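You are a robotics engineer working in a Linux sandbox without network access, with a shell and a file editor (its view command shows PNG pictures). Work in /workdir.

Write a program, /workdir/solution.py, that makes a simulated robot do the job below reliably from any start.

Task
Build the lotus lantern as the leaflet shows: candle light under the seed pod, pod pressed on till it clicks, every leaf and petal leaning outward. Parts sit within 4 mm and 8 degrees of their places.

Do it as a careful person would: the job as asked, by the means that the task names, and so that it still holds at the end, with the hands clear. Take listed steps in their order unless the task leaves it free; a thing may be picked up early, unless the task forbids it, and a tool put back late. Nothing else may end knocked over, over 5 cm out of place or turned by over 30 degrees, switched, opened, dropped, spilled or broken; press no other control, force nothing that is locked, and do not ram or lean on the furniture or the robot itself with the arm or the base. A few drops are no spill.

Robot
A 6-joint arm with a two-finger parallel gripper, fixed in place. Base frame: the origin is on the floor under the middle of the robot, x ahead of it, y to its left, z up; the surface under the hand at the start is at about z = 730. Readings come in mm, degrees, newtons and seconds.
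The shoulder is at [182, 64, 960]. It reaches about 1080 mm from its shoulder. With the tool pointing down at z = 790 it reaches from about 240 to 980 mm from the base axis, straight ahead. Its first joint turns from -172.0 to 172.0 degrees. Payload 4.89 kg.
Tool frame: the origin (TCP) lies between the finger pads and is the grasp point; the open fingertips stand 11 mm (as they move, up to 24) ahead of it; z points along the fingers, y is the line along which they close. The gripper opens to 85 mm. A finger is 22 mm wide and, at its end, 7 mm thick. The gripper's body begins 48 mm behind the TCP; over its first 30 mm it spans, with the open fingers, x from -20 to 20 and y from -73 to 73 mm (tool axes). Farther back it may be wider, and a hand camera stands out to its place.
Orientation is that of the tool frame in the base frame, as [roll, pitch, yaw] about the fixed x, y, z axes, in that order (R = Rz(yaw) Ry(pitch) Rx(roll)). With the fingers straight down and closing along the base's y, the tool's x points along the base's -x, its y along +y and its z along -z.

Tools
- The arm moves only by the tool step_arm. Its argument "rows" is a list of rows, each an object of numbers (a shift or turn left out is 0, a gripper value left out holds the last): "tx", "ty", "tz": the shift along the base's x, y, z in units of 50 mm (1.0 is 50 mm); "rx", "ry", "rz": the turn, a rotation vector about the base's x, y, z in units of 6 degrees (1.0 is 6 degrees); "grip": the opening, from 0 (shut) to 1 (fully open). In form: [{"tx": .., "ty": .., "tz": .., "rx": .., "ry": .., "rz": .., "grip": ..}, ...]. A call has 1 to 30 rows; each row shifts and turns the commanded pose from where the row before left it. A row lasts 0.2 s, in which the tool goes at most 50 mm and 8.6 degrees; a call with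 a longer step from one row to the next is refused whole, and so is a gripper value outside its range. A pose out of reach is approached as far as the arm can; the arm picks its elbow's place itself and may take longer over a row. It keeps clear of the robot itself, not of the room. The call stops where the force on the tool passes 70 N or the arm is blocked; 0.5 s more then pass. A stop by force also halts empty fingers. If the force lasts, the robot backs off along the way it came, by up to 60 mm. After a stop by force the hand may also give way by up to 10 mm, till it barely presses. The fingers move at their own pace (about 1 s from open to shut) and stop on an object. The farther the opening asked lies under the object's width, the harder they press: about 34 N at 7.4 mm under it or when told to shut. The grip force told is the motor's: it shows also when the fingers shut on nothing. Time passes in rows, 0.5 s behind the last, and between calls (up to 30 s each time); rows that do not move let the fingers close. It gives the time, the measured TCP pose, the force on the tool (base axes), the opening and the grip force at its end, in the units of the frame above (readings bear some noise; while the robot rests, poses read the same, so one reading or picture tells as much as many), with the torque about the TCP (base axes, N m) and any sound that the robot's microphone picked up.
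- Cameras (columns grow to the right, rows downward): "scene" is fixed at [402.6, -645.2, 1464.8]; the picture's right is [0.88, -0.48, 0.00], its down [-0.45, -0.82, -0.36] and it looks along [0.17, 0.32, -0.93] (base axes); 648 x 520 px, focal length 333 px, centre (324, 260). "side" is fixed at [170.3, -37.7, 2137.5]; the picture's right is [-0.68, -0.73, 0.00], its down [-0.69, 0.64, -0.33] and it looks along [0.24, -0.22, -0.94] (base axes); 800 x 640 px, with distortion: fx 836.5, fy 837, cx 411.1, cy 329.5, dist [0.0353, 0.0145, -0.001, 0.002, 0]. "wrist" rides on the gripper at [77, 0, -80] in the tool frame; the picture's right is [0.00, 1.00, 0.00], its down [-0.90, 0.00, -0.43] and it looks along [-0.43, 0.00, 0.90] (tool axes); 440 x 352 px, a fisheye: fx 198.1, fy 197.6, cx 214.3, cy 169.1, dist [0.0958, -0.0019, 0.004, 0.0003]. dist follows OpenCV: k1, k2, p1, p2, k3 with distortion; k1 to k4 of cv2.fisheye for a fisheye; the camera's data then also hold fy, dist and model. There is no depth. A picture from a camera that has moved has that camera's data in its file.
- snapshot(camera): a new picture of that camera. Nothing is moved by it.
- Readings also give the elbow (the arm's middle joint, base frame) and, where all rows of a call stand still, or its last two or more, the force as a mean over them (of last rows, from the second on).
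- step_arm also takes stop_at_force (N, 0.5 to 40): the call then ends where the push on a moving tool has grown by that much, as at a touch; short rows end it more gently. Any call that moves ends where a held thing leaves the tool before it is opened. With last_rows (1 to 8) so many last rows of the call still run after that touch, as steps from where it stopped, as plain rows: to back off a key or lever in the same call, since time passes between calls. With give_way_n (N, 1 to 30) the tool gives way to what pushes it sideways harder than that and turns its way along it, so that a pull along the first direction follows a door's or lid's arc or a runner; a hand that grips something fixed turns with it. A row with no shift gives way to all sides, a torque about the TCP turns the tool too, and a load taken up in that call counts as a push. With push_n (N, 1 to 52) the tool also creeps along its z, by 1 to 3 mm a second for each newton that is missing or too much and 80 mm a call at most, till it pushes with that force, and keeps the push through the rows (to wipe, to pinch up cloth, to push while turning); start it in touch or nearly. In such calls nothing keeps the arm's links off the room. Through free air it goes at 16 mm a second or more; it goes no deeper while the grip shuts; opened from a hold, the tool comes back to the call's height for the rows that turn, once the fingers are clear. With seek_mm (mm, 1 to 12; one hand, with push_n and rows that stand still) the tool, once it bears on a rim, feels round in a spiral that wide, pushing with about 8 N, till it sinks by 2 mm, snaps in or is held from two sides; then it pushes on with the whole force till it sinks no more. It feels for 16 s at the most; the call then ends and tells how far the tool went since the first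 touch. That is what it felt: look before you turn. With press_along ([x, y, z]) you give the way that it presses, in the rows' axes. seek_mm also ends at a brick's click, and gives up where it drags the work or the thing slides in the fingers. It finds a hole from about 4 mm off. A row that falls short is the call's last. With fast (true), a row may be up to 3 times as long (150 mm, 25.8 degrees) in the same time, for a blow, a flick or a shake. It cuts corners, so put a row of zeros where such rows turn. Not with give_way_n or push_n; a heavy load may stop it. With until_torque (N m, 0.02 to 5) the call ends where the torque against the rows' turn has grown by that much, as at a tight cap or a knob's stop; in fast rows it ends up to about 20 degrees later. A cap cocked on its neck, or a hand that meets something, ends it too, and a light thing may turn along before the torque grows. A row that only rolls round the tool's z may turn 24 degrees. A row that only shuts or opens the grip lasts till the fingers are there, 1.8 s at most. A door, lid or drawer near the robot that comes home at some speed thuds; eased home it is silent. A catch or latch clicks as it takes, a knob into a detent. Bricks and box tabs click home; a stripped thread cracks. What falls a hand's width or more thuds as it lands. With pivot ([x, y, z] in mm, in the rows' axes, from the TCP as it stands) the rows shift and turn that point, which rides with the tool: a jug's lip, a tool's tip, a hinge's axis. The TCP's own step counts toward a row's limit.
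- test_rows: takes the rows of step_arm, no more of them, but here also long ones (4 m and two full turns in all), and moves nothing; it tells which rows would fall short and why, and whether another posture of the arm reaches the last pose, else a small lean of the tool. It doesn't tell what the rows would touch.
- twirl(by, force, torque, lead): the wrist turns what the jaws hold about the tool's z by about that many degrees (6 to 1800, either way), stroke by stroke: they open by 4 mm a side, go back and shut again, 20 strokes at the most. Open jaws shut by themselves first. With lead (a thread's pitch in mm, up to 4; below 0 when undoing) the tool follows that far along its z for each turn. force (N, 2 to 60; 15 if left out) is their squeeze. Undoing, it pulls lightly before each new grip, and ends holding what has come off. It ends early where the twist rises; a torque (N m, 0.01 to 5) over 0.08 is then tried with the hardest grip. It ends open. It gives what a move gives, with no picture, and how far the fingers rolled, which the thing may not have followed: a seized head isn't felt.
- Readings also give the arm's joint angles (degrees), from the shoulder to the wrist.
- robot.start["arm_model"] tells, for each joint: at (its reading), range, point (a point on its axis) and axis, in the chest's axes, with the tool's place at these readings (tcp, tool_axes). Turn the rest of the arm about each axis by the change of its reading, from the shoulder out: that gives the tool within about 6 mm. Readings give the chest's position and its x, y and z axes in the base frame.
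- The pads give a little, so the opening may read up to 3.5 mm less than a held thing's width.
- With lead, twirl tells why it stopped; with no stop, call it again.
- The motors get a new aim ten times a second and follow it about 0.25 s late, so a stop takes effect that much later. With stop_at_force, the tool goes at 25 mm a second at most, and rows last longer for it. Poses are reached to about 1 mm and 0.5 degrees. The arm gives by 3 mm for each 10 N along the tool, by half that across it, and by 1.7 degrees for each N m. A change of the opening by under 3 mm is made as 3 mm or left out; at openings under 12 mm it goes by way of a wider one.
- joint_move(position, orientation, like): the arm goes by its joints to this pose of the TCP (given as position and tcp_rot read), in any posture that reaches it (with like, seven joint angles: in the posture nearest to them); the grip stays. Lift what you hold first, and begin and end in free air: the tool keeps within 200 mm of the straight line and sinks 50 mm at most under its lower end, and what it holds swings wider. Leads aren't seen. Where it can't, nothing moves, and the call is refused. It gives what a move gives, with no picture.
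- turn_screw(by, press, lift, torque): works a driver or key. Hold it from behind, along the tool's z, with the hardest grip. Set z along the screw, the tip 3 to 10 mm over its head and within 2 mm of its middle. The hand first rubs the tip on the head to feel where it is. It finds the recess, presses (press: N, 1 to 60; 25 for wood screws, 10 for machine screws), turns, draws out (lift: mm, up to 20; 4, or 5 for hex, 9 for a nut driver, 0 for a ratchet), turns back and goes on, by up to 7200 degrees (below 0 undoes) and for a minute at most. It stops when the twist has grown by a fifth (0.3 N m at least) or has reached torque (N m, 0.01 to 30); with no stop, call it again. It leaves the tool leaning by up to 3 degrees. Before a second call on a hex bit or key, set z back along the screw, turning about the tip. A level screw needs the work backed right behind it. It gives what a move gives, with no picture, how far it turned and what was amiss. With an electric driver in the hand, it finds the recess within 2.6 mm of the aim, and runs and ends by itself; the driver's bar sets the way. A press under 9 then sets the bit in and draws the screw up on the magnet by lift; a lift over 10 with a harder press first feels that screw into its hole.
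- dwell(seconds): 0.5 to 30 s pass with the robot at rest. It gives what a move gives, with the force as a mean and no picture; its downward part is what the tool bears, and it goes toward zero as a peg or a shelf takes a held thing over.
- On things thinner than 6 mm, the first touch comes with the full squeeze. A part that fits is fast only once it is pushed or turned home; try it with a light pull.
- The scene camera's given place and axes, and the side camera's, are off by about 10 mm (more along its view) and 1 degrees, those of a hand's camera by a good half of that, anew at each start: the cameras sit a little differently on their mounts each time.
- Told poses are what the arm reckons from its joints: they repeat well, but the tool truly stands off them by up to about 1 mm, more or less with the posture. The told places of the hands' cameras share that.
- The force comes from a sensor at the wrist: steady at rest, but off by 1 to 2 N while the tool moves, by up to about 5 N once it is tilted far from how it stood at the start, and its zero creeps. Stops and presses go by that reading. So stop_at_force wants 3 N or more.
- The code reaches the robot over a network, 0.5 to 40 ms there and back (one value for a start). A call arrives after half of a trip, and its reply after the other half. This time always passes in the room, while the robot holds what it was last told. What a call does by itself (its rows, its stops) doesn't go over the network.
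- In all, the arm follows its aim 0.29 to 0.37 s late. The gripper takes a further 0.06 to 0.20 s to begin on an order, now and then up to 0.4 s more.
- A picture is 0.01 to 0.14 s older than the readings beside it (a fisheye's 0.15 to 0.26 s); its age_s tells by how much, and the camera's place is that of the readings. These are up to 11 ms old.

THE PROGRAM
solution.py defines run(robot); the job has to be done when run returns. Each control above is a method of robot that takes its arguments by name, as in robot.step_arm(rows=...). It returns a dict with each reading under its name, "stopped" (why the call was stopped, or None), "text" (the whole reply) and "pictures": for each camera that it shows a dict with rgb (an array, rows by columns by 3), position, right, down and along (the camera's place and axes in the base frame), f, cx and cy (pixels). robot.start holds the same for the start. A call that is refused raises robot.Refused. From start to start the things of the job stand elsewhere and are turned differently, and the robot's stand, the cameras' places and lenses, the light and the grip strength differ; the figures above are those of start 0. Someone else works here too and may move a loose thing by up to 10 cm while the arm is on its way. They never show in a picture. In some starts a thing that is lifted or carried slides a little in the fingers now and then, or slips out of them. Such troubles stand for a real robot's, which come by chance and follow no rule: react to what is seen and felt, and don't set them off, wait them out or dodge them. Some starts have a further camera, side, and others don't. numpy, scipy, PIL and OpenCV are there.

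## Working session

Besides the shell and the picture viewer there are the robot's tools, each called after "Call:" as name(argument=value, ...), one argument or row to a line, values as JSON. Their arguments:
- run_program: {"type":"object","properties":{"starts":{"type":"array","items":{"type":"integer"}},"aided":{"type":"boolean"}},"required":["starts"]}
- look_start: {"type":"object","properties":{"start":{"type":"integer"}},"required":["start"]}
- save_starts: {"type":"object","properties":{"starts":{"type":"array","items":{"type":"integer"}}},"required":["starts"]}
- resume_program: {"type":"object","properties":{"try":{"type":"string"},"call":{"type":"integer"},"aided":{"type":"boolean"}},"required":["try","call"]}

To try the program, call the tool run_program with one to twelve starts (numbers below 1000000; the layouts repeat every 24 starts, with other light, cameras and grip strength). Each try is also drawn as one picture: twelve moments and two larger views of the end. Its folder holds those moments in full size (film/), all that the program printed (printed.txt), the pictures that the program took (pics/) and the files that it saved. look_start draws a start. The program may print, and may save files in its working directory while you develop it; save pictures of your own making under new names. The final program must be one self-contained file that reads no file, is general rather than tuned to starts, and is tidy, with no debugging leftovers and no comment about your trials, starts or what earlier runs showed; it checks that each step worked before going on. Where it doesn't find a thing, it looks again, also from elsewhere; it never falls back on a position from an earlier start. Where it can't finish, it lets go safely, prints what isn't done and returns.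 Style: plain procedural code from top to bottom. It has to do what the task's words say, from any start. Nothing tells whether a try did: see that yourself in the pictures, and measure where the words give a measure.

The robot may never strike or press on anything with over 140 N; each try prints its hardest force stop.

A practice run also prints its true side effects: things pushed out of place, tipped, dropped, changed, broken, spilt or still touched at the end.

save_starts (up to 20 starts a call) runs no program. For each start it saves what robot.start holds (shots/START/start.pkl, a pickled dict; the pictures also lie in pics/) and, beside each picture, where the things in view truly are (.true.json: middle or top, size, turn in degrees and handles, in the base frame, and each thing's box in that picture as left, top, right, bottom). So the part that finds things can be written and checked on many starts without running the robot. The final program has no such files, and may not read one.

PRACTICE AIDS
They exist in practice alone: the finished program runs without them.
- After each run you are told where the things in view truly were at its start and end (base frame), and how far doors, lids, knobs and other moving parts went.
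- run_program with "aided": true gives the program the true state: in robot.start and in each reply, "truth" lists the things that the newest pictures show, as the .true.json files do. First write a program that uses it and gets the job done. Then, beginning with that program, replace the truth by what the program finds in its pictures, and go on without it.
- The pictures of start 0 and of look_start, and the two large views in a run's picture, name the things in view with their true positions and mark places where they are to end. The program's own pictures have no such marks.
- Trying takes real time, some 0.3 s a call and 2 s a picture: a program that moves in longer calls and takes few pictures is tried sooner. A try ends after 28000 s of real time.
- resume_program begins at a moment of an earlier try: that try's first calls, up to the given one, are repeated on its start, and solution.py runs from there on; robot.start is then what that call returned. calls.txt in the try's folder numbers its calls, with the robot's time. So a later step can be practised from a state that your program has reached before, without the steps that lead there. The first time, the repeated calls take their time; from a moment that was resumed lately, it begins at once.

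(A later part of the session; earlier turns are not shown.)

```bash
cd /workdir && cat src/e_find.py
```

```text
# ---------------------------------------------------------------- finding things

WOOD = np.array([140.0, 106.0, 78.0])  # the bench's colour in neutral light
SURE, LIKELY = 1.1, 0.8  # merits with which a part counts as found
TINTS = {"green": (-0.7, 1.0, -0.3), "pink": (0.6, -1.2, 0.6), "white": (-0.6, 0.0, 1.0),
         "candle": (0.7, -1.2, 0.3), "pod": (0.0, 0.7, -0.9)}


def measure_wood(job, views):
    """The bench's colour around the base; all other colours are judged against it."""
    spots = apply(job["base"], np.vstack([circle(radius, 0, 90) for radius in range(110, 300, 20)]))
    colours = [sample(view["rgb"], project(view, spots))[sample(view["clear"], project(view, spots)) > 0] for view in views]
    job["wood"] = np.median(tones(np.vstack(colours)), axis=0)
    job["balance"] = (WOOD / np.median(np.vstack(colours), axis=0)).astype(np.float32)


def read_colours(job, view):
    """Adds a map for each colour: 100 where the picture has it, -100 where it hasn't, 0 where it can't tell."""
    magenta, blue, light = np.moveaxis(tones(cv2.GaussianBlur(view["rgb"], (0, 0), 0.6)) - job["wood"], -1, 0)
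    wood = ramp(np.abs(magenta), 0.16, 0.08) * ramp(np.abs(blue), 0.26, 0.16) * ramp(light, -0.9, -0.6)
    bench = light[wood * view["clear"] > 0.9]
    light = light - (np.percentile(bench, 45) if len(bench) > 2000 else 0)
    pale = ramp(blue, 0.13, 0.26) * ramp(np.abs(magenta - 0.05), 0.3, 0.15) * ramp(light, -0.65, -0.35)
    shares = {"green": ramp(magenta - 0.5 * light, -0.5, -0.9) * ramp(blue - 0.5 * magenta, 0.35, 0.5),
              "pink": ramp(magenta, 0.11, 0.24) * ramp(blue, -0.35, -0.15) * ramp(light, -1.0, -0.7),
              "white": pale * ramp(np.abs(magenta - 0.05), 0.2, 0.1) * ramp(light, -0.35, -0.05),
              "yellow": ramp(magenta, -0.12, -0.25) * ramp(blue - 0.5 * magenta, 0.36, 0.24) * ramp(light, -1.0, -0.7),
              "red": ramp(magenta, 0.2, 0.4) * ramp(blue, -0.03, -0.15),
              "dark": ramp(light, -0.3, -0.7) * ramp(np.abs(magenta), 0.4, 0.2),
              "board": 0.5 + wood * np.clip(light - 0.1, -0.5, 0.5), "wood": wood, "pale": pale,
              "edge": cv2.blur(ramp(cv2.morphologyEx(light, cv2.MORPH_GRADIENT, np.ones((3, 3))), 0.04, 0.16), (3, 3))}
    view["maps"] = {name: ((200 * share - 100) * view["clear"]).astype(np.int16) for name, share in shares.items()}
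    return view


def motions(steps):
    """Many motions at once, each from a shift and a rotation vector."""
    poses = np.tile(np.eye(4), (len(steps), 1, 1))
    poses[:, :3, :3] = Rotation.from_rotvec(steps[:, 3:], degrees=True).as_matrix()
    poses[:, :3, 3] = steps[:, :3]
    return poses


def apply_all(poses, points):
    return points @ np.swapaxes(poses[..., :3, :3], -1, -2) + poses[..., None, :3, 3]


def best_views(views, point, count):
    """The pictures that show a place nearest and most freely."""
    around = point + circle(28, 0, 8)
    worth = np.array([sample(view["clear"], project(view, around)).mean() ** 2
                      / np.linalg.norm(view["pose"][:3, 3] - point) for view in views])
    return [views[k] for k in np.argsort(-worth)[:min(count, max(3, np.sum(worth > 0.3 * worth.max())))]]


def likeness(views, shape, poses):
    """For each pose, how well the thing's pattern of colours lies on the pictures: 1 at the best."""
    total, pattern = np.zeros(len(poses)), shape["pattern"]
    for colour, weight, points in pattern:
        points = apply_all(poses, points).astype(np.float32)
        for view in views:
            total += weight * sample(view["maps"][colour], project(view, points)).mean(1)
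    return total / (100 * max(len(views), 1) * sum(abs(weight) for _, weight, _ in pattern))


def oddness(shape, poses):
    """How unlikely it is that a part rests like that: sunk into the bench, above it, or far from its usual lie."""
    lowest = apply_all(poses, np.vstack([hull[::1 + len(hull) // 16] for hull in shape["hulls"]]))[..., 2].min(1) - TABLE
    upright = np.maximum(poses[:, 2, :3] @ shape["rest"][2, :3], poses[:, 2, 2])
    return ramp(lowest, -1, -40) + 0.04 * ramp(lowest, 2, 12) + ramp(lowest, 16, 200) + 0.08 * ramp(upright, 1, 0)


def search(views, shape, poses, spread, keep, resting=False):
    """Improves the most likely of the poses by ever smaller random steps. Gives poses and scores, the best first."""
    chance = np.random.default_rng(1)

    def rate(trials):
        return likeness(views, shape, trials) - (oddness(shape, trials) if resting else 0)

    scores, marks, chosen = rate(poses), apply_all(poses, shape["cloud"][::len(shape["cloud"]) // 8]), []
    for _ in range(keep):
        chosen.append(scores.argmax())
        scores[np.abs(marks - marks[chosen[-1]]).max((1, 2)) < 8 * spread[0]] -= 9
    poses = poses[chosen]
    for size in 0.8 ** np.arange(10):
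        steps = chance.normal(size=(24, 6)) * spread * size
        steps = np.vstack([steps, -steps])
        centres = np.array([shift(*apply(pose, shape["centre"])) for pose in poses])
        trials = centres[:, None] @ motions(steps) @ (inverse(centres) @ poses)[:, None]
        order = np.argsort(-rate(trials.reshape(-1, 4, 4)).reshape(keep, -1), axis=1)
        poses = centres @ motions(np.array([.35, .25, .17, .13, .1]) @ steps[order[:, :5]]) @ inverse(centres) @ poses
    scores = rate(poses)
    return poses[np.argsort(-scores)], np.sort(scores)[::-1]


def level_poses(frame, xs, ys, angles):
    return frame @ motions(grid(xs, ys, [0], [0], [0], angles))


def thing(kind, pose, **more):
    cloud = apply(pose, SHAPES[kind]["cloud"])
    return {"kind": kind, "pose": pose, "cloud": cloud, "tree": cKDTree(cloud),
            "centre": apply(pose, SHAPES[kind]["centre"]), **more}


def find_bench(job, views):
    """The frame of the work place: at the base, with x toward the leaflet. Tells how well the leaflet is seen."""
    poses = np.vstack([level_poses(job["base"] @ turn(z=angle), np.arange(100, 320, 12), np.arange(-120, 121, 30), [0])
                       for angle in range(0, 360, 6)])
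    poses, scores = search(views, SHAPES["leaflet"], poses, (5, 12, 0, 0, 0, 2), 3)
    job["bench"] = shift(*job["base"][:3, 3]) @ turn(z=heading(poses[0][:3, 0]))
    job["fixtures"] = [thing("leaflet", poses[0])]
    return scores[0]


def find_fixture(views, kind, poses):
    """A fixed thing, at or near the best of many poses."""
    scores = np.zeros(len(poses))
    _, patches = np.unique(np.round((poses[:, :2, 3] - poses[0, :2, 3]) / 120), axis=0, return_inverse=True)
    for patch in range(patches.max() + 1):
        within = patches.ravel() == patch
        scores[within] = likeness(best_views(views, poses[within, :3, 3].mean(0), 5), SHAPES[kind], poses[within])
    poses = poses[np.argsort(-scores)[:100]]
    poses, scores = search(best_views(views, poses[0][:3, 3], 8), SHAPES[kind], poses, (3, 4, 0, 0, 0, 1.2), 4)
    return thing(kind, poses[0], score=scores[0])


def find_fixtures(job, views):
    """The leaflet, the leaflet and the stand of the kit beside it, and the three racks."""
    leaflet, bench = job["fixtures"][0]["pose"], job["bench"]
    theirs = find_fixture(views, "leaflet", level_poses(leaflet, [0], np.r_[-900:-440:15, 440:900:15], [0]))
    side = np.sign(apply(inverse(bench), theirs["centre"])[1])
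    stand = find_fixture(views, "stand", level_poses(bench, np.arange(-60, 61, 3), side * np.arange(380, 580, 3), [0]))
    job["fixtures"] = [find_fixture(views, "leaflet", leaflet[None]), theirs, stand]
    poses = level_poses(bench, np.arange(-100, 101, 7), np.arange(-420, 421, 10), np.arange(-12, 13, 4))
    for kind in ("pink rack", "white rack", "green rack"):
        poses = poses[job["fixtures"][-1]["tree"].query(poses[:, :3, 3], distance_upper_bound=25)[0] > 25]
        job["fixtures"].append(find_fixture(views, kind, poses))


def find_table(job, views):
    """The bare places on the bench this side of the other kit, and the stretch of the bench that they span."""
    cells, theirs = grid(np.arange(-560, 480, 8), np.arange(-680, 681, 8), [0]), job["fixtures"][2]["centre"]
    cells = apply(job["bench"], cells[cells[:, 1] / apply(inverse(job["bench"]), theirs)[1] < 1.05]).astype(np.float32)
    job["bare"] = cKDTree(cells[chart(views, cells, ["wood"])[0] > 0.2])
    job["table"] = Delaunay(cv2.convexHull(job["bare"].data[:, :2].astype(np.float32))[:, 0])


def silhouette(view, corners, pitch):
    """Points along the outline of a convex body in a picture, with the ways along it and out of it."""
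    ends = corners[cv2.convexHull(project(view, corners).astype(np.float32), returnPoints=False)[:, 0]]
    ways = np.roll(ends, -1, 0) - ends
    lengths = np.linalg.norm(ways, axis=1)
    marks = np.arange(pitch / 2, lengths.sum(), pitch)
    side = np.searchsorted(np.cumsum(lengths), marks)
    points = ends[side] + unit(ways[side]) * (marks - (np.cumsum(lengths) - lengths)[side])[:, None]
    outward = unit(np.cross(ways[side], points - view["pose"][:3, 3]))
    return points, unit(ways[side]), outward * np.sign(((points - corners.mean(0)) * outward).sum(1))[:, None]


def beside(view, points, corners, margin):
    """Which of the points show outside a convex body's outline, by some pixels."""
    outline = cv2.convexHull(project(view, corners).astype(np.float32))
    return np.array([cv2.pointPolygonTest(outline, pixel, True) < -margin for pixel in project(view, points)], bool)


def unhidden(view, points, others):
    """Which of the points no other thing hides from the camera; others is a tree of those things' points."""
    clear = sample(view["clear"], project(view, points)) > 0
    if others is None:
        return clear
    rays = points[:, None] + unit(view["pose"][:3, 3] - points)[:, None] * np.arange(4, 100, 4.0)[:, None]
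    return clear & np.isinf(others.query(rays, distance_upper_bound=2.8)[0]).all(1)


def edges(job, view, kind, pose, reach, others):
    """A part's edges in a picture: model points, their rates, how far off they are seen, weights, and their sort."""
    shape, camera = SHAPES[kind], apply(inverse(pose), view["pose"][:3, 3])
    if kind in RINGS:
        tab = shape["tab"] * (np.sign(camera[0]), 1, 1)
        free = beside(view, apply(pose, tab[0]), apply(pose, shape["rim"][0]), 2)
        lines = {"tab": tab[:, (tab[2] @ unit(camera) < 0.15) & free], "rim": shape["rim"], "rib": shape["rib"]}
        lines = {sort: (apply(pose, each[0]), *each[1:] @ pose[:3, :3].T) for sort, each in lines.items()}
    else:
        hulls = [apply(pose, hull) for hull in shape["hulls"]]
        outlines = [np.array(silhouette(view, hull, 3.5)) for hull in hulls]
        lines = {"solid": np.hstack([each[:, beside(view, each[0], other, 1)] for each, other in zip(outlines, hulls[::-1])])}
    points, tangents, outward = (np.vstack(each) for each in zip(*lines.values()))
    sorts = np.repeat(list(lines), [len(each[0]) for each in lines.values()])
    pixels, normals, rates = cross_lines(view, points, tangents, outward)
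    scale = np.linalg.norm(rates, axis=1)
    shown = unhidden(view, points, others) & ((rates * outward).sum(1) > 0.3 * scale)
    offsets, wire = np.arange(-reach, reach + 0.1, 0.25), (WIRE * scale * (sorts == "rim"))[:, None]

    def colours(extra):
        return profiles(view, pixels, normals, offsets + extra) * job["balance"]

    inner, outer = colours(-wire - 0.6) - colours(-wire + 0.6), colours(wire - 0.6) - colours(wire + 0.6)
    paler = np.maximum(outer @ TINTS["white"], 0)
    left, right = colours(-1.3), colours(1.3)
    scores = {"solid": inner @ TINTS[kind],
              "tab": np.linalg.norm(outer, axis=2) * 0.4 + paler,
              "rim": np.linalg.norm(outer, axis=2) * 0.3 + paler if kind == "white" else inner @ TINTS[kind] + 0.3 * paler,
              "rib": 0.4 * (np.linalg.norm(2 * colours(0) - left - right, axis=2) - np.linalg.norm(left - right, axis=2))}
    scores = np.select([(sorts == sort)[:, None] for sort in scores], list(scores.values()))
    misses, strength = peaks(scores * (1 - 0.35 * (offsets / reach) ** 2), offsets)
    misses -= np.where(sorts == "rim", -0.29 if kind == "white" else 0.07, 0.08 * (sorts == "tab"))
    return [each[shown] for each in (points, rates, misses, ramp(strength, 3, 10), sorts)]


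def refine(job, views, kind, pose, others=None, reaches=(3.0, 2.0, 1.5, 1.5), prior=None):
    """Fits a part's edges to the pictures. Gives its pose and the share of its edges that are seen where they belong."""
    held, moved = np.diag([.1, .1, .1, .1, .1, .1]) if prior is None else prior, np.zeros(6)
    for reach in reaches:
        found = [edges(job, view, kind, pose, reach, others) for view in views]
        points, rates, misses, weights, sorts = (np.concatenate(each) for each in zip(*found))
        centre = apply(pose, SHAPES[kind]["centre"])
        rows = motion_rows(points, rates, centre)
        step = solve(rows, misses, weights, 0.25 * reach, held, -held @ moved)
        pose, moved = nudge(pose, centre, step), moved + step
    agreed = weights * ramp(np.abs(misses - rows @ step), 0.9, 0.4)
    return pose, agreed.sum() / max(len(agreed), (35 if kind in RINGS else 15) * min(len(views), 3))


def without(views, things, colours):
    """The pictures with what the things cover taken out of some of their colour maps."""
    hulls = [apply(each["pose"], hull) for each in things for hull in SHAPES[each["kind"]]["hulls"]]
    rest = []
    for view in views:
        mask = np.zeros_like(view["clear"])
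        for hull in hulls:
            if ((hull - view["pose"][:3, 3]) @ view["pose"][:3, 2]).min() > 0:
                cv2.fillConvexPoly(mask, cv2.convexHull(np.round(project(view, hull)).astype(np.int32)), 1)
        mask = cv2.dilate(mask, np.ones((3, 3))) > 0
        maps = {colour: np.where(mask, np.int16(-10), view["maps"][colour]) for colour in colours if mask.any()}
        rest.append(dict(view, maps=view["maps"] | maps))
    return rest


def tree_near(things, point, reach):
    clouds = [other["cloud"][np.abs(other["cloud"] - point).max(1) < reach] for other in things]
    return cKDTree(np.vstack(clouds + [np.zeros(3)]), balanced_tree=False)


def lying_poses(kind, place, count, scatter=4.0):
    """Random ways for a part to lie or stand with its middle near a place."""
    shape, chance = SHAPES[kind], np.random.default_rng(2)
    if kind in RINGS:
        ways = [(shape["rest"], 4), (shape["rest"], 20), (shape["rest"], 20), (shape["rest"], 45), (np.eye(4), 3),
                (shape["overturned"], 4), (shape["overturned"], 35)]
    else:
        ways = [(np.eye(4), 0), (turn(y=90), 5)]
    poses = []
    for attitude, wobble in ways:
        steps = chance.normal(size=(count, 6)) * (1, 1, 1.5, 0, 0, 0) * scatter
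        steps[:, 5] = np.arange(count) * 360 / count
        poses.append(motions(steps) @ motions(chance.normal(size=(count, 6)) * (0, 0, 0, wobble, wobble, 0)) @ attitude)
    return shift(*place) @ np.vstack(poses) @ shift(*-shape["centre"])


def chart(views, cells, colours):
    """For each colour, how much the pictures agree that the places have it: from -1 (not, or unseen) to 1."""
    sums, weights = -25, 0.25
    for view in views:
        pixels = project(view, cells)
        weight = np.minimum(330 / np.linalg.norm(cells - view["pose"][:3, 3].astype(np.float32), axis=-1), 1) ** 3
        sums = sums + weight * np.array([sample(view["maps"][colour], pixels) for colour in colours])
        weights = weights + weight * sample(view["clear"], pixels)
    return sums / (100 * weights)


def fit_part(job, views, kind, place, others):
    """The best pose for a part near a place, and its merit: its likeness plus the share of its edges that are seen."""
    shape = SHAPES[kind]
    poses, scores = search(views[:4], shape, lying_poses(kind, place, 300, 7.0), (2.5, 2.5, 2.5, 8, 8, 8), 6, True)
    centre = apply(poses[0], shape["centre"])
    poses = np.vstack([poses, lying_poses(kind, centre, 200, 2.5)])
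    poses, scores = search(views, shape, poses, (1.5, 1.5, 1.5, 6, 6, 6), 5, True)
    fits = [refine(job, views, kind, pose, others) for pose in poses[scores > scores[0] - 0.08][:4]]
    if kind in RINGS:
        fits.append(refine(job, views, kind, max(fits, key=lambda fit: fit[1])[0] @ shape["flip"], others))
    poses, qualities = (np.array(each) for each in zip(*fits))
    merits = likeness(views, shape, poses) - oddness(shape, poses) + qualities
    return poses[merits.argmax()], merits.max()


def find_parts(job, views, known, middle, half, least):
    """Adds to the known parts those that show with the least merit, in a rectangle about a place on the bench."""
    parts = list(known)
    if len(parts) == sum(COUNTS.values()):
        return parts
    axes = [np.arange(-h, h + 1, 6.0) for h in half] + [np.r_[6:80:11, 88:140:16]]
    frame = shift(*middle[:2], TABLE) @ turn(z=heading(job["bench"][:3, 0]))
    cells = apply(frame, grid(*axes)).astype(np.float32).reshape(*map(len, axes), 3)
    possible = job["table"].find_simplex(cells[..., :2]) >= 0
    for leaflet in job["fixtures"][:2]:
        x, y, _ = np.moveaxis(apply(inverse(leaflet["pose"] @ turn(y=LEAFLET_LEAN)), cells), -1, 0)
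        possible &= (x < -3 - 10 * (cells[..., 2] > TABLE + 20)) | (np.abs(y) > LEAFLET_HALF_WIDTH)
    possible &= (cells[..., 2] < TABLE + 90) | (np.linalg.norm(cells[..., :2] - job["base"][:2, 3], axis=-1) < 150)
    for kind, count in COUNTS.items():
        wanted, found = count - sum(part["kind"] == kind for part in parts), []
        if wanted <= 0:
            continue
        colour = SHAPES[kind]["pattern"][0][0]
        hints = without(views, parts + job["fixtures"][:2] * (kind == "white"), [colour])
        shares = cv2.GaussianBlur(chart(hints, cells, [colour])[0], (0, 0), SHAPES[kind]["width"] / 30)
        shares[~possible] = -1
        trials = 0
        while shares.max() > -0.3 and trials < 2 * wanted + 3 and sum(part["merit"] > SURE for part in found) < wanted:
            place = cells[np.unravel_index(shares.argmax(), shares.shape)].astype(float)
            shares[np.linalg.norm((cells - place) * (1, 1, 0.7), axis=-1) < 20] = -1
            near = without(best_views(views, place, 6), parts + found, [colour, "pale", "edge"])
            if chart(near, place + circle(6, 0, 6), [colour]).mean() > -0.05:
                trials += 1
                pose, merit = fit_part(job, near, kind, place, tree_near(parts + found + job["fixtures"], place, 130))
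                if merit > least:
                    found.append(thing(kind, pose, merit=merit))
        parts += sorted(found, key=lambda part: -part["merit"])[:wanted]
    return parts
```

```bash
cd /workdir && cat dev/hooks.py dev/brief.py dev/e6.py dev/t31.py dev/make.sh dev/ed.py dev/show.py; cat dev/lab.py
```

```text
# ======== DEV HOOKS
import os, pickle, time, sys, traceback
np.set_printoptions(precision=1, suppress=True, linewidth=200); cv2.setNumThreads(1)
OUT = open('out.txt', 'w'); D = {'call': 0, 'time': 0, 'depth': 0, 'job': None}; REC = open('rec.pkl', 'wb')
def say(*a): print('%4d %4.0f' % (D['call'], D['time']), ' ' * D['depth'], *a, file=OUT, flush=True)
def rec(tag, **k):
    job = D['job']
    pickle.dump(dict(k, tag=tag, call=D['call'], parts=[(p['kind'], p['pose'], p.get('seat')) for p in job['parts']], fixtures=[(p['kind'], p['pose']) for p in job['fixtures']],
                     **{n: job.get(n) for n in ('base', 'eye', 'bench', 'load', 'tool', 'aim', 'width', 'wood', 'balance', 'tried', 'pushes', 'floor', 'focus', 'fresh')}), REC); REC.flush()
class Spy:
    def __init__(s, r): s.r = r; s.start = r.start; s.Refused = r.Refused
    def __getattr__(s, n):
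        def f(**k):
            D['call'] += 1; r = getattr(s.r, n)(**k); D['time'] = r.get('time_s', D['time'])
            h = [l for l in r['text'].split('\n') if 'heard' in l or 'out of reach' in l]
            if r.get('stopped') or h: say('!!', (r.get('stopped') or '')[:110], [x[:100] for x in h], r.get('contact_force'), r.get('gripper_width'))
            if n == 'snapshot' and r.get('truth'): D['truth'] = r['truth']
            return r
        return f
def desc(p):
    job = D['job']; c = apply(inverse(job['bench']), p['centre'])
    return '%s(%d,%d,z%d r%d t%d)' % (p['kind'], *c, np.hypot(*(p['centre'] - AXIS)[:2]), np.degrees(np.arccos(np.clip(p['pose'][2, 2], -1, 1))))
def pdesc(pl):
    if 'held' not in pl: return 'push %s n%d lean%d' % ((pl['path'][-1] @ D['job']['bench'][:3, :2]).round(), len(pl['path']), np.degrees(np.arccos(-pl['tool'][2, 2])))
    g = inverse(pl['held']); return '%s c%.1f w%.0f o%.0f lean%d t%d%s' % (pl['purpose'], pl['cost'], pl['width'], pl['opening'], np.degrees(np.arccos(-pl['tool'][2, 2])), np.degrees(np.arctan2(g[0, 2], -g[2, 2])), 'T' * int(g[0, 0] > 0))
def hook(name, before=None, after=None, indent=0):
    f = globals()[name]
    def g(*a, **k):
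        loc = {}
        def tr(frame, ev, arg):
            if frame.f_code is not f.__code__: return None
            loc['frame'] = frame; sys.settrace(None)
        m = before(*a, **k) if before else None
        D['depth'] += indent; sys.settrace(tr)
        r = f(*a, **k)
        D['depth'] -= indent
        if after: after(r, dict(loc.pop('frame').f_locals), m)
        return r
    globals()[name] = g
def setjob(job, reply): D['job'] = job
hook('take_reading', setjob)
def a_look(r, l, m): r['call'] = D['call']; rec('look')
hook('look', None, a_look)
hook('calibrate', None, lambda r, l, m: say('calibrate %.2f' % r, D['job']['base'][:3, 3]))
hook('find_table', None, lambda r, l, m: rec('table', bare=D['job']['bare'].data))
def a_upd(r, l, m):
    P = D['job']['parts']; far = lambda A, B: [p for p in A if not any(q['kind'] == p['kind'] and gap(q['pose'], p['pose'], [(0, 0, 0), SHAPES[p['kind']]['centre']]) < 7 and ('seat' in p) == ('seat' in q) for q in B)]
    new, gone = far(P, m), far(m, P)
    if new or gone: say('parts', len(P), 'new', ['%s %.2f' % (desc(p), p.get('merit', 9)) for p in new if len(new) < 9 or p.get('merit', 9) < 1.1], 'gone', [desc(p) for p in gone], 'doubted', len(l['doubted']))
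    rec('update', views=[v['call'] for v in l['views']], middle=l['middle'], half=l['half'])
hook('update_parts', lambda job, *a, **k: list(job['parts']), a_upd)
def b_task(job, part, plan): say('TASK', desc(part), pdesc(plan), 'm%.2f' % part.get('merit', 0), 'cpu%d' % time.process_time()); rec('task', part=(part['kind'], part['pose']), plan=plan)
hook('do_task', b_task, None, 1)
hook('approach', None, lambda r, l, m: say('approach', r is not None, 'q%.2f s%.1f' % (l['seen']['quality'], l['seen']['shown']) if 'seen' in l else '', l['seen']['centre'] - l['part']['centre'] if 'seen' in l else ''))
hook('take', lambda *a: D.update(w=None), lambda r, l, m: say('take', r, 'w', D.get('w')))
hook('held_back', None, lambda r, l, m: D.update(hb='%s@%.1f' % (r, l['step'])))
hook('push', None, lambda r, l, m: say('pushed at %.1f load %.1f' % (l['height'], l['load'])))
hook('set_grip', None, lambda r, l, m: D.update(w=D['job']['width']) if l['opening'] == 0 else None)
def a_see(r, l, m):
    d = inverse(m) @ D['job']['load'][1]; rec('load', prior=m)
    say(' load q%.2f/k%.2f' % (l['quality'], l['kept']), d[:3, 3], turn_between(np.eye(4), d))
hook('see_load', lambda job, v, m=0: job['load'][1], a_see)
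hook('track_base', None, lambda r, l, m: say(' base q%.2f n%d' % (l['quality'], l['shown'].sum()), l['moved'][[0, 1, 5]]))
def b_press(job, kind, home): D['press'] = (home, [])
def a_press(r, l, m): say('press', r, ' '.join('%.1f:%.0f' % (z, f[2] - l['zero'][2]) for z, f in D.pop('press')[1][1:]), 'aside', l['aside'], D.pop('hb', ''))
hook('press_home', b_press, a_press)
hook('send', None, lambda r, l, m: D['press'][1].append((D['job']['tool'][2, 3] - D['press'][0][2, 3], D['job']['force'])) if 'press' in D else None)
hook('route', None, lambda r, l, m: say('ROUTE cost %.0f air %.0f arm %.0f' % (l['best'][0], air_room(D['job'], l['tools']).min(), arm_room(D['job'], l['tools']).min())) if l['best'][0] > 500 else None)
hook('fit_load', None, lambda r, l, m: say('FIT', r, l['kind'], l['choice'] and (l['numbers'][l['choice'][0]], round(float(l['choice'][1]), 1))))
hook('put_down', None, lambda r, l, m: say('PUT', l['choice'] and (float(l['extras'][l['choice'][0]]), round(float(l['choice'][1]), 1)), desc(thing(l['kind'], l['goal']))))
def a_second(r, l, m):
    p = l['part']
    if 'seat' in p:
        off = inverse(D['job']['base'] @ seat(p['kind'], p['seat'])) @ r['pose']; ok = r['shown'] < .35 or (r['quality'] > .3 and sits_right(D['job'], r, p['seat']))
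        D.setdefault('sits', []).append('%s%d q%.2f s%.1f d%.1f a%.0f%s' % (p['kind'][:2], p['seat'], r['quality'], r['shown'], np.linalg.norm(apply(off, 12 * UP) - 12 * UP), np.degrees(np.arccos(min(1, off[2, 2]))), '' if ok else ' BAD'))
hook('second_look', None, a_second)
hook('check_lantern', None, lambda r, l, m: (say('CHECK', r, ' | '.join(D.pop('sits', []))), rec('check', views=[v['call'] for v in l['views']])))
hook('survey', lambda job, s: (say('SURVEY', [desc(p) for p in loose_parts(job)]), rec('survey')))
hook('find_base_again', None, lambda r, l, m: say('BASE AGAIN', r))
_run = run
def run(robot):
    try: _run(Spy(robot))
    except Exception: say(traceback.format_exc()); print('CRASH')
    import resource; say('END cpu%d mem%d' % (time.process_time(), resource.getrusage(0).ru_maxrss / 1024))
import sys,re
# one line for each task that went well; everything for those that didn't
for f in sys.argv[1:]:
    L=open(f+'/out.txt').read().split('\n'); print('==',f); blocks=[[]]
    for l in L:
        if re.search('TASK|CHECK|SURVEY|END',l): blocks.append([])
        blocks[-1].append(re.sub(r'\s+',' ',l).replace('[ ','[').replace('the force on the tool changed by as much as was asked; the commanded pose now lies on the r','FORCE').replace('the held thing left the tool; the commanded pose is now the measured one','LOST').replace(' aside [0. 0.]','').replace(' doubted 0','').replace(' ]',']').strip())
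    ok=[]
    for b in blocks:
        t='\n'.join(b)
        bad='False' in t or 'ROUTE' in t or 'Traceback' in t or 'SURVEY' in t or 'END' in t or 'PUT None' in t or 'push' in t or any('!!' in l and 'snap' not in l for l in b)
        if bad:
            if ok: print('   ok:',' '.join(ok)); ok=[]
            for l in b:
                m=re.search(r'load q([\d.]+)/|base q([\d.]+)',l)
                if l and not (m and float(m[1] or m[2])>.7): print(l[:230] if 'CHECK' not in l else ' | '.join([l[:26]]+[x for x in l.split(' | ') if 'BAD' in x]))
        elif 'TASK' in t: m=re.search(r'TASK (\w\w)\w*\(.*?\) (\w)',t); ok.append(m[1]+m[2].upper())
def build(job):
    def hard(p):
        if p['kind'] not in RINGS: return False
        if p['pose'][2, :3] @ SHAPES[p['kind']]['rest'][2, :3] < 0: return True
        pl = choose_carry(job, p, fixed_things(job)); return not pl or pl['cost'] > 6
    spots = [(p['kind'], p['centre']) for p in job['parts'] if hard(p)]
    say('HARD', len(spots))
    for kind, c in spots[:3]:
        inspect(job, c)
        for _ in range(4):
            p = min([p for p in job['parts'] if p['kind'] == kind], key=lambda p: np.linalg.norm(p['centre'] - job['focus']))
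            plan = choose_plan(job, p, False)
            if not plan: say('NOPLAN False', desc(p)); break
            if plan['purpose'] != 'pull' and not hard(p): break
            do_task(job, p, plan)
    return True
from lab import *
ims=[]; L=eval(sys.argv[1])
for n,x,y in L:
    job=world(n); p=near_part(job,x,y); job['parts']=[p]; around=fixed_things(job); t=time.time()
    pl,l=with_locals(choose_push,job,p,around); T=l['troubles']; t=time.time()-t; ex=[]
    if pl:
        q=thing(p['kind'],pl['end']); job['parts']=[q]; c=choose_carry(job,q,around); job['parts']=[p]; E=finger_ends(pl['tool'],np.array(0.))
        ex=[(apply(pl['end'],np.vstack([SHAPES[p['kind']][k][0] for k in('rim','tab')])),(0,0,255)),(E,(255,0,0)),(E[E[:,2].argmin()]+pl['path'],(255,128,0))]
    print(n,'t%.1f present %.1f'%(t,l['present']),np.sort(T)[:3],pl and 'total %.1f lean %d z%.1f -> %s'%(l['best'][0],np.degrees(np.arccos(-pl['tool'][2,2])),E[:,2].min()-TABLE,c and round(c['cost'],1)))
    ims.append(topmap(job,p['centre'],130,300,extra=ex))
sheet(ims,6,'v/a.png',1,[l[0] for l in L])
#!/bin/bash
cd /workdir; cat src/*.py > solution.py; [ "$1" = final ] || cat dev/hooks.py "$@" >> solution.py; python3 -m py_compile solution.py && wc -l solution.py
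import re
def sub(f, a, b, n=1):
    s=open(f).read(); assert s.count(a)>=1, (f,a); assert n==0 or s.count(a)==n,(f,a,s.count(a)); open(f,'w').write(s.replace(a,b))
def cut(f, start, end, new):
    s=open(f).read(); i=s.index(start); j=s.index(end,i+1) if end else len(s); open(f,'w').write(s[:i]+new+s[j:])
from lab import *
# show.py run calls scale cols [wire]
run=sys.argv[1]; calls=eval(sys.argv[2]); sc=float(sys.argv[3]); ims=[]
for c in calls:
    job=state(run,c); c=[r['call'] for r in job['R'] if r['tag']=='look' and r['call']<=c][-1]; v=getview(job,c); S=[]
    if len(sys.argv)>5:
        S=[(wire(v,p['kind'],p['pose']),(0,0,255)) for p in job['parts'] if 'seat' not in p or sys.argv[5]=='all']
        if job['load']: S.append((wire(v,job['load'][0],v['tool']@job['load'][1]),(255,0,0)))
    ims.append(overlay(v,S,sc))
sheet(ims,int(sys.argv[4]),'v/a.png',1,calls)
import sys,pickle,glob,time,os; sys.path.insert(0,'/workdir/dev')
os.environ['OPENBLAS_NUM_THREADS']='1'
from sheet import sheet
for f in sorted(glob.glob('/workdir/src/*.py')): exec(compile(open(f).read(),f,'exec'))
np.set_printoptions(precision=2,suppress=True,linewidth=170); cv2.setNumThreads(1)
def survey(n):
    d=glob.glob(f'/workdir/runs/00[78]_start{n}')[0]; L=pickle.load(open(d+'/log.pkl','rb')); s=pickle.load(open(d+'/start.pkl','rb'))
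    job={}; s.setdefault('text',''); take_reading(job,s); job['eye']=inverse(job['tool'])@make_view(s['pictures']['wrist'])['pose']; V=[]
    for l in L[:-1]:
        take_reading(job,l['state']); v=make_view(l['pictures']['wrist']); v.update(tool=job['tool'],width=job['width'],tag=l['tag']); V.append(v)
    T={}
    for l in [s]+L:
        for t in l.get('truth') or []: T[(t['name'],)+tuple(t['centre'])]=t
    job['truth']=list(T.values()); job['start']=s
    return job,V
def overlay(v,sets,scale=3,crop=None,at=None):
    im=cv2.resize(v['rgb'],None,fx=scale,fy=scale,interpolation=cv2.INTER_CUBIC)
    for X,col in sets:
        u=(project(v,X)+.5)*scale-.5
        for a in u:
            if abs(a).max()<1e4: cv2.circle(im,(int(round(a[0])),int(round(a[1]))),1,col,-1)
    if crop:
        c=u.mean(0) if at is None else project(v,np.array(at,float))*scale; im=cv2.getRectSubPix(im,crop,(float(int(c[0])),float(int(c[1]))))
    return im
def calibrated(n):
    job,V=survey(n); job['eye'],job['base']=pickle.load(open('/workdir/dev/cal.pkl','rb'))[n]
    for v in V: mount(job,v)
    return job,V
def true_parts(job):
    out=[]
    for t in job['truth']:
        k=t['name'].split()[0]; c=SHAPES[k]['cloud']; mid=(c.min(0)+c.max(0))/2
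        out.append({'kind':k,'pose':shift(*t['centre'])@turn(z=t['yaw'])@turn(y=t['tilt'])@shift(*-mid),'t':t,'mid':mid})
    return out
def surveyed(n):
    job,V=calibrated(n); measure_wood(job,V[3:8]); [read_colours(job,v) for v in V]
    job['bench'],F=pickle.load(open('/workdir/dev/fix.pkl','rb'))[n]; job['fixtures']=[thing(*f) for f in F]; find_table(job,V)
    return job,V
def compare(job,parts):
    out=[]
    for t in true_parts(job):
        c=np.array(t['t']['centre']); P=[p for p in parts if p['kind']==t['kind']]
        if not P: out.append((t,None,np.full(5,99))); continue
        p=min(P,key=lambda p:np.linalg.norm(apply(p['pose'],t['mid'])-c)); R=p['pose']
        out.append((t,p,np.r_[apply(R,t['mid'])-c,((heading(R[:3,0])-t['t']['yaw']+180)%360-180)*abs(R[2,2]),np.degrees(np.arccos(R[2,2]))-t['t']['tilt']]))
    return out
def wire(v,k,pose): return np.vstack([silhouette(v,apply(pose,SHAPES[k]['hulls'][-1]),3.5)[0]]+([apply(pose,SHAPES[k][z][0]) for z in('rim','rib')] if k in RINGS else []))
def world(n):
    f=f'/workdir/dev/world{n}.pkl'
    if not os.path.exists(f):
        job,V=surveyed(n); job.pop('start'); pickle.dump(job,open(f,'wb'))
    job=pickle.load(open(f,'rb')); job['fixtures']=[thing(t['kind'],t['pose']) for t in job['fixtures']]
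    job['parts']=[thing(k,pose if k in RINGS else shift(*apply(pose,SHAPES[k]['centre'])[:2],730),merit=s) for k,pose,s,q in pickle.load(open(f'/workdir/dev/parts{n}.pkl','rb'))[0]]
    job['tried']=[]; job['pushes']=0; job['focus']=job['tool'][:3,3]; note_tall_things(job); return job
def describe(job,p):
    c=apply(inverse(job['bench']),p['centre']); return '%s(%d,%d,z%d r%d roll%d)'%(p['kind'],*c,np.hypot(*(p['centre']-AXIS)[:2]),np.degrees(np.arcsin(p['pose'][2,1])))
import json
def records(run):
    f=open(f'/workdir/runs/{run}/rec.pkl','rb'); R=[]
    try:
        while 1: R.append(pickle.load(f))
    except EOFError: return R
import functools; records=functools.cache(records)
def picture(run,call):
    F=sorted(glob.glob(f'/workdir/runs/{run}/pics/*_wrist.png'),key=lambda f:int(os.path.basename(f).split('_')[0])); C=[r['call'] for r in records(run) if r['tag']=='look']
    return cv2.imread(F[C.index(call)-len(C)])[...,::-1].copy()
def state(run,call,tag=None):
    R=records(run); r=[r for r in R if r['call']<=call and tag in (None,r['tag'])][-1]; job=dict(r)
    job['parts']=[thing(k,p,**({} if s is None else {'seat':s})) for k,p,s in r['parts']]; job['fixtures']=[thing(*f) for f in r['fixtures']]
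    for t in R:
        if t['tag']=='table': job['bare']=cKDTree(t['bare']); job['table']=Delaunay(cv2.convexHull(t['bare'][:,:2].astype(np.float32))[:,0])
    note_tall_things(job); job['R']=R; job['run']=run; return job
def getview(job,call):
    r=[r for r in job['R'] if r['call']==call and r['tag']=='look'][0]; p=json.load(open(f"/workdir/runs/{job['run']}/pics/000_wrist.json")); p['rgb']=picture(job['run'],call)
    v=make_view(p); v.update(tool=r['tool'],width=r['width'],call=call); return read_colours(job,mount(job,v))
def near_part(job,x,y): return min(loose_parts(job),key=lambda p:np.linalg.norm(apply(inverse(job['bench']),p['centre'])[:2]-(x,y)))
def topmap(job,centre,half=220,px=400,extra=()):
    im=np.full((px,px,3),90,np.uint8); col={'green':(0,200,0),'pink':(255,100,180),'white':(255,255,255),'base':(0,90,60),'leaflet':(200,200,150),'candle':(255,0,0),'pod':(255,220,0)}
    def uv(X): return (((np.atleast_2d(X)-centre)[:,[1,0]]*-1/half+1)*px/2).astype(int)
    for t in everything(job):
        for u in uv(t['cloud']): cv2.circle(im,tuple(map(int,u)),1,col.get(t['kind'],(160,110,40)),-1)
    for X,c in extra:
        for u in uv(X): cv2.circle(im,tuple(map(int,u)),2,c,-1)
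    cv2.line(im,(px//2,px//2),tuple(map(int,uv(AXIS)[0])),(0,0,0),1)
    return im
def with_locals(f,*a,**k):
    loc={}
    def tr(fr,e,x):
        if fr.f_code is f.__code__: loc['f']=fr; sys.settrace(None)
    sys.settrace(tr); r=f(*a,**k); return r,loc['f'].f_locals
```

```bash
cd /workdir && python3 dev/t31.py "[(6,34,-111),(7,0,191),(21,215,-281),(20,174,-337),(12,226,-245),(0,97,-24),(19,88,-416),(18,131,-407),(3,234,-280),(8,237,-293),(10,194,-363),(13,226,-339)]"
```

```text
6 t0.6 present 8.7 [4.18 4.59 4.7 ] total 5.0 lean 2 z0.8 -> None
7 t2.2 present 4.9 [4.11 4.52 5.01] None
21 t5.3 present 11.5 [7.52 7.6  7.78] None
20 t3.4 present 12.5 [11.8  11.82 11.95] total 15.5 lean 37 z2.0 -> None
12 t2.0 present 12.0 [8.28 8.52 8.52] total 11.0 lean 37 z0.8 -> None
0 t8.9 present 8.5 [5.11 5.49 5.55] total 7.4 lean 2 z0.8 -> 10.0
19 t3.3 present 11.6 [5.27 5.35 5.85] None
18 t2.9 present 11.4 [4.71 5.24 5.25] None
3 t2.8 present 11.2 [4.42 4.79 5.13] total 10.6 lean 46 z16.9 -> 1.7
8 t4.7 present 11.4 [5.78 6.02 6.06] total 12.2 lean 46 z0.8 -> 3.0
10 t1.6 present 11.7 [5.1  5.16 5.83] total 13.0 lean 46 z4.3 -> 2.6
13 t0.6 present 11.3 [7.67 7.75 7.95] total 10.5 lean 37 z0.8 -> 4.1
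```

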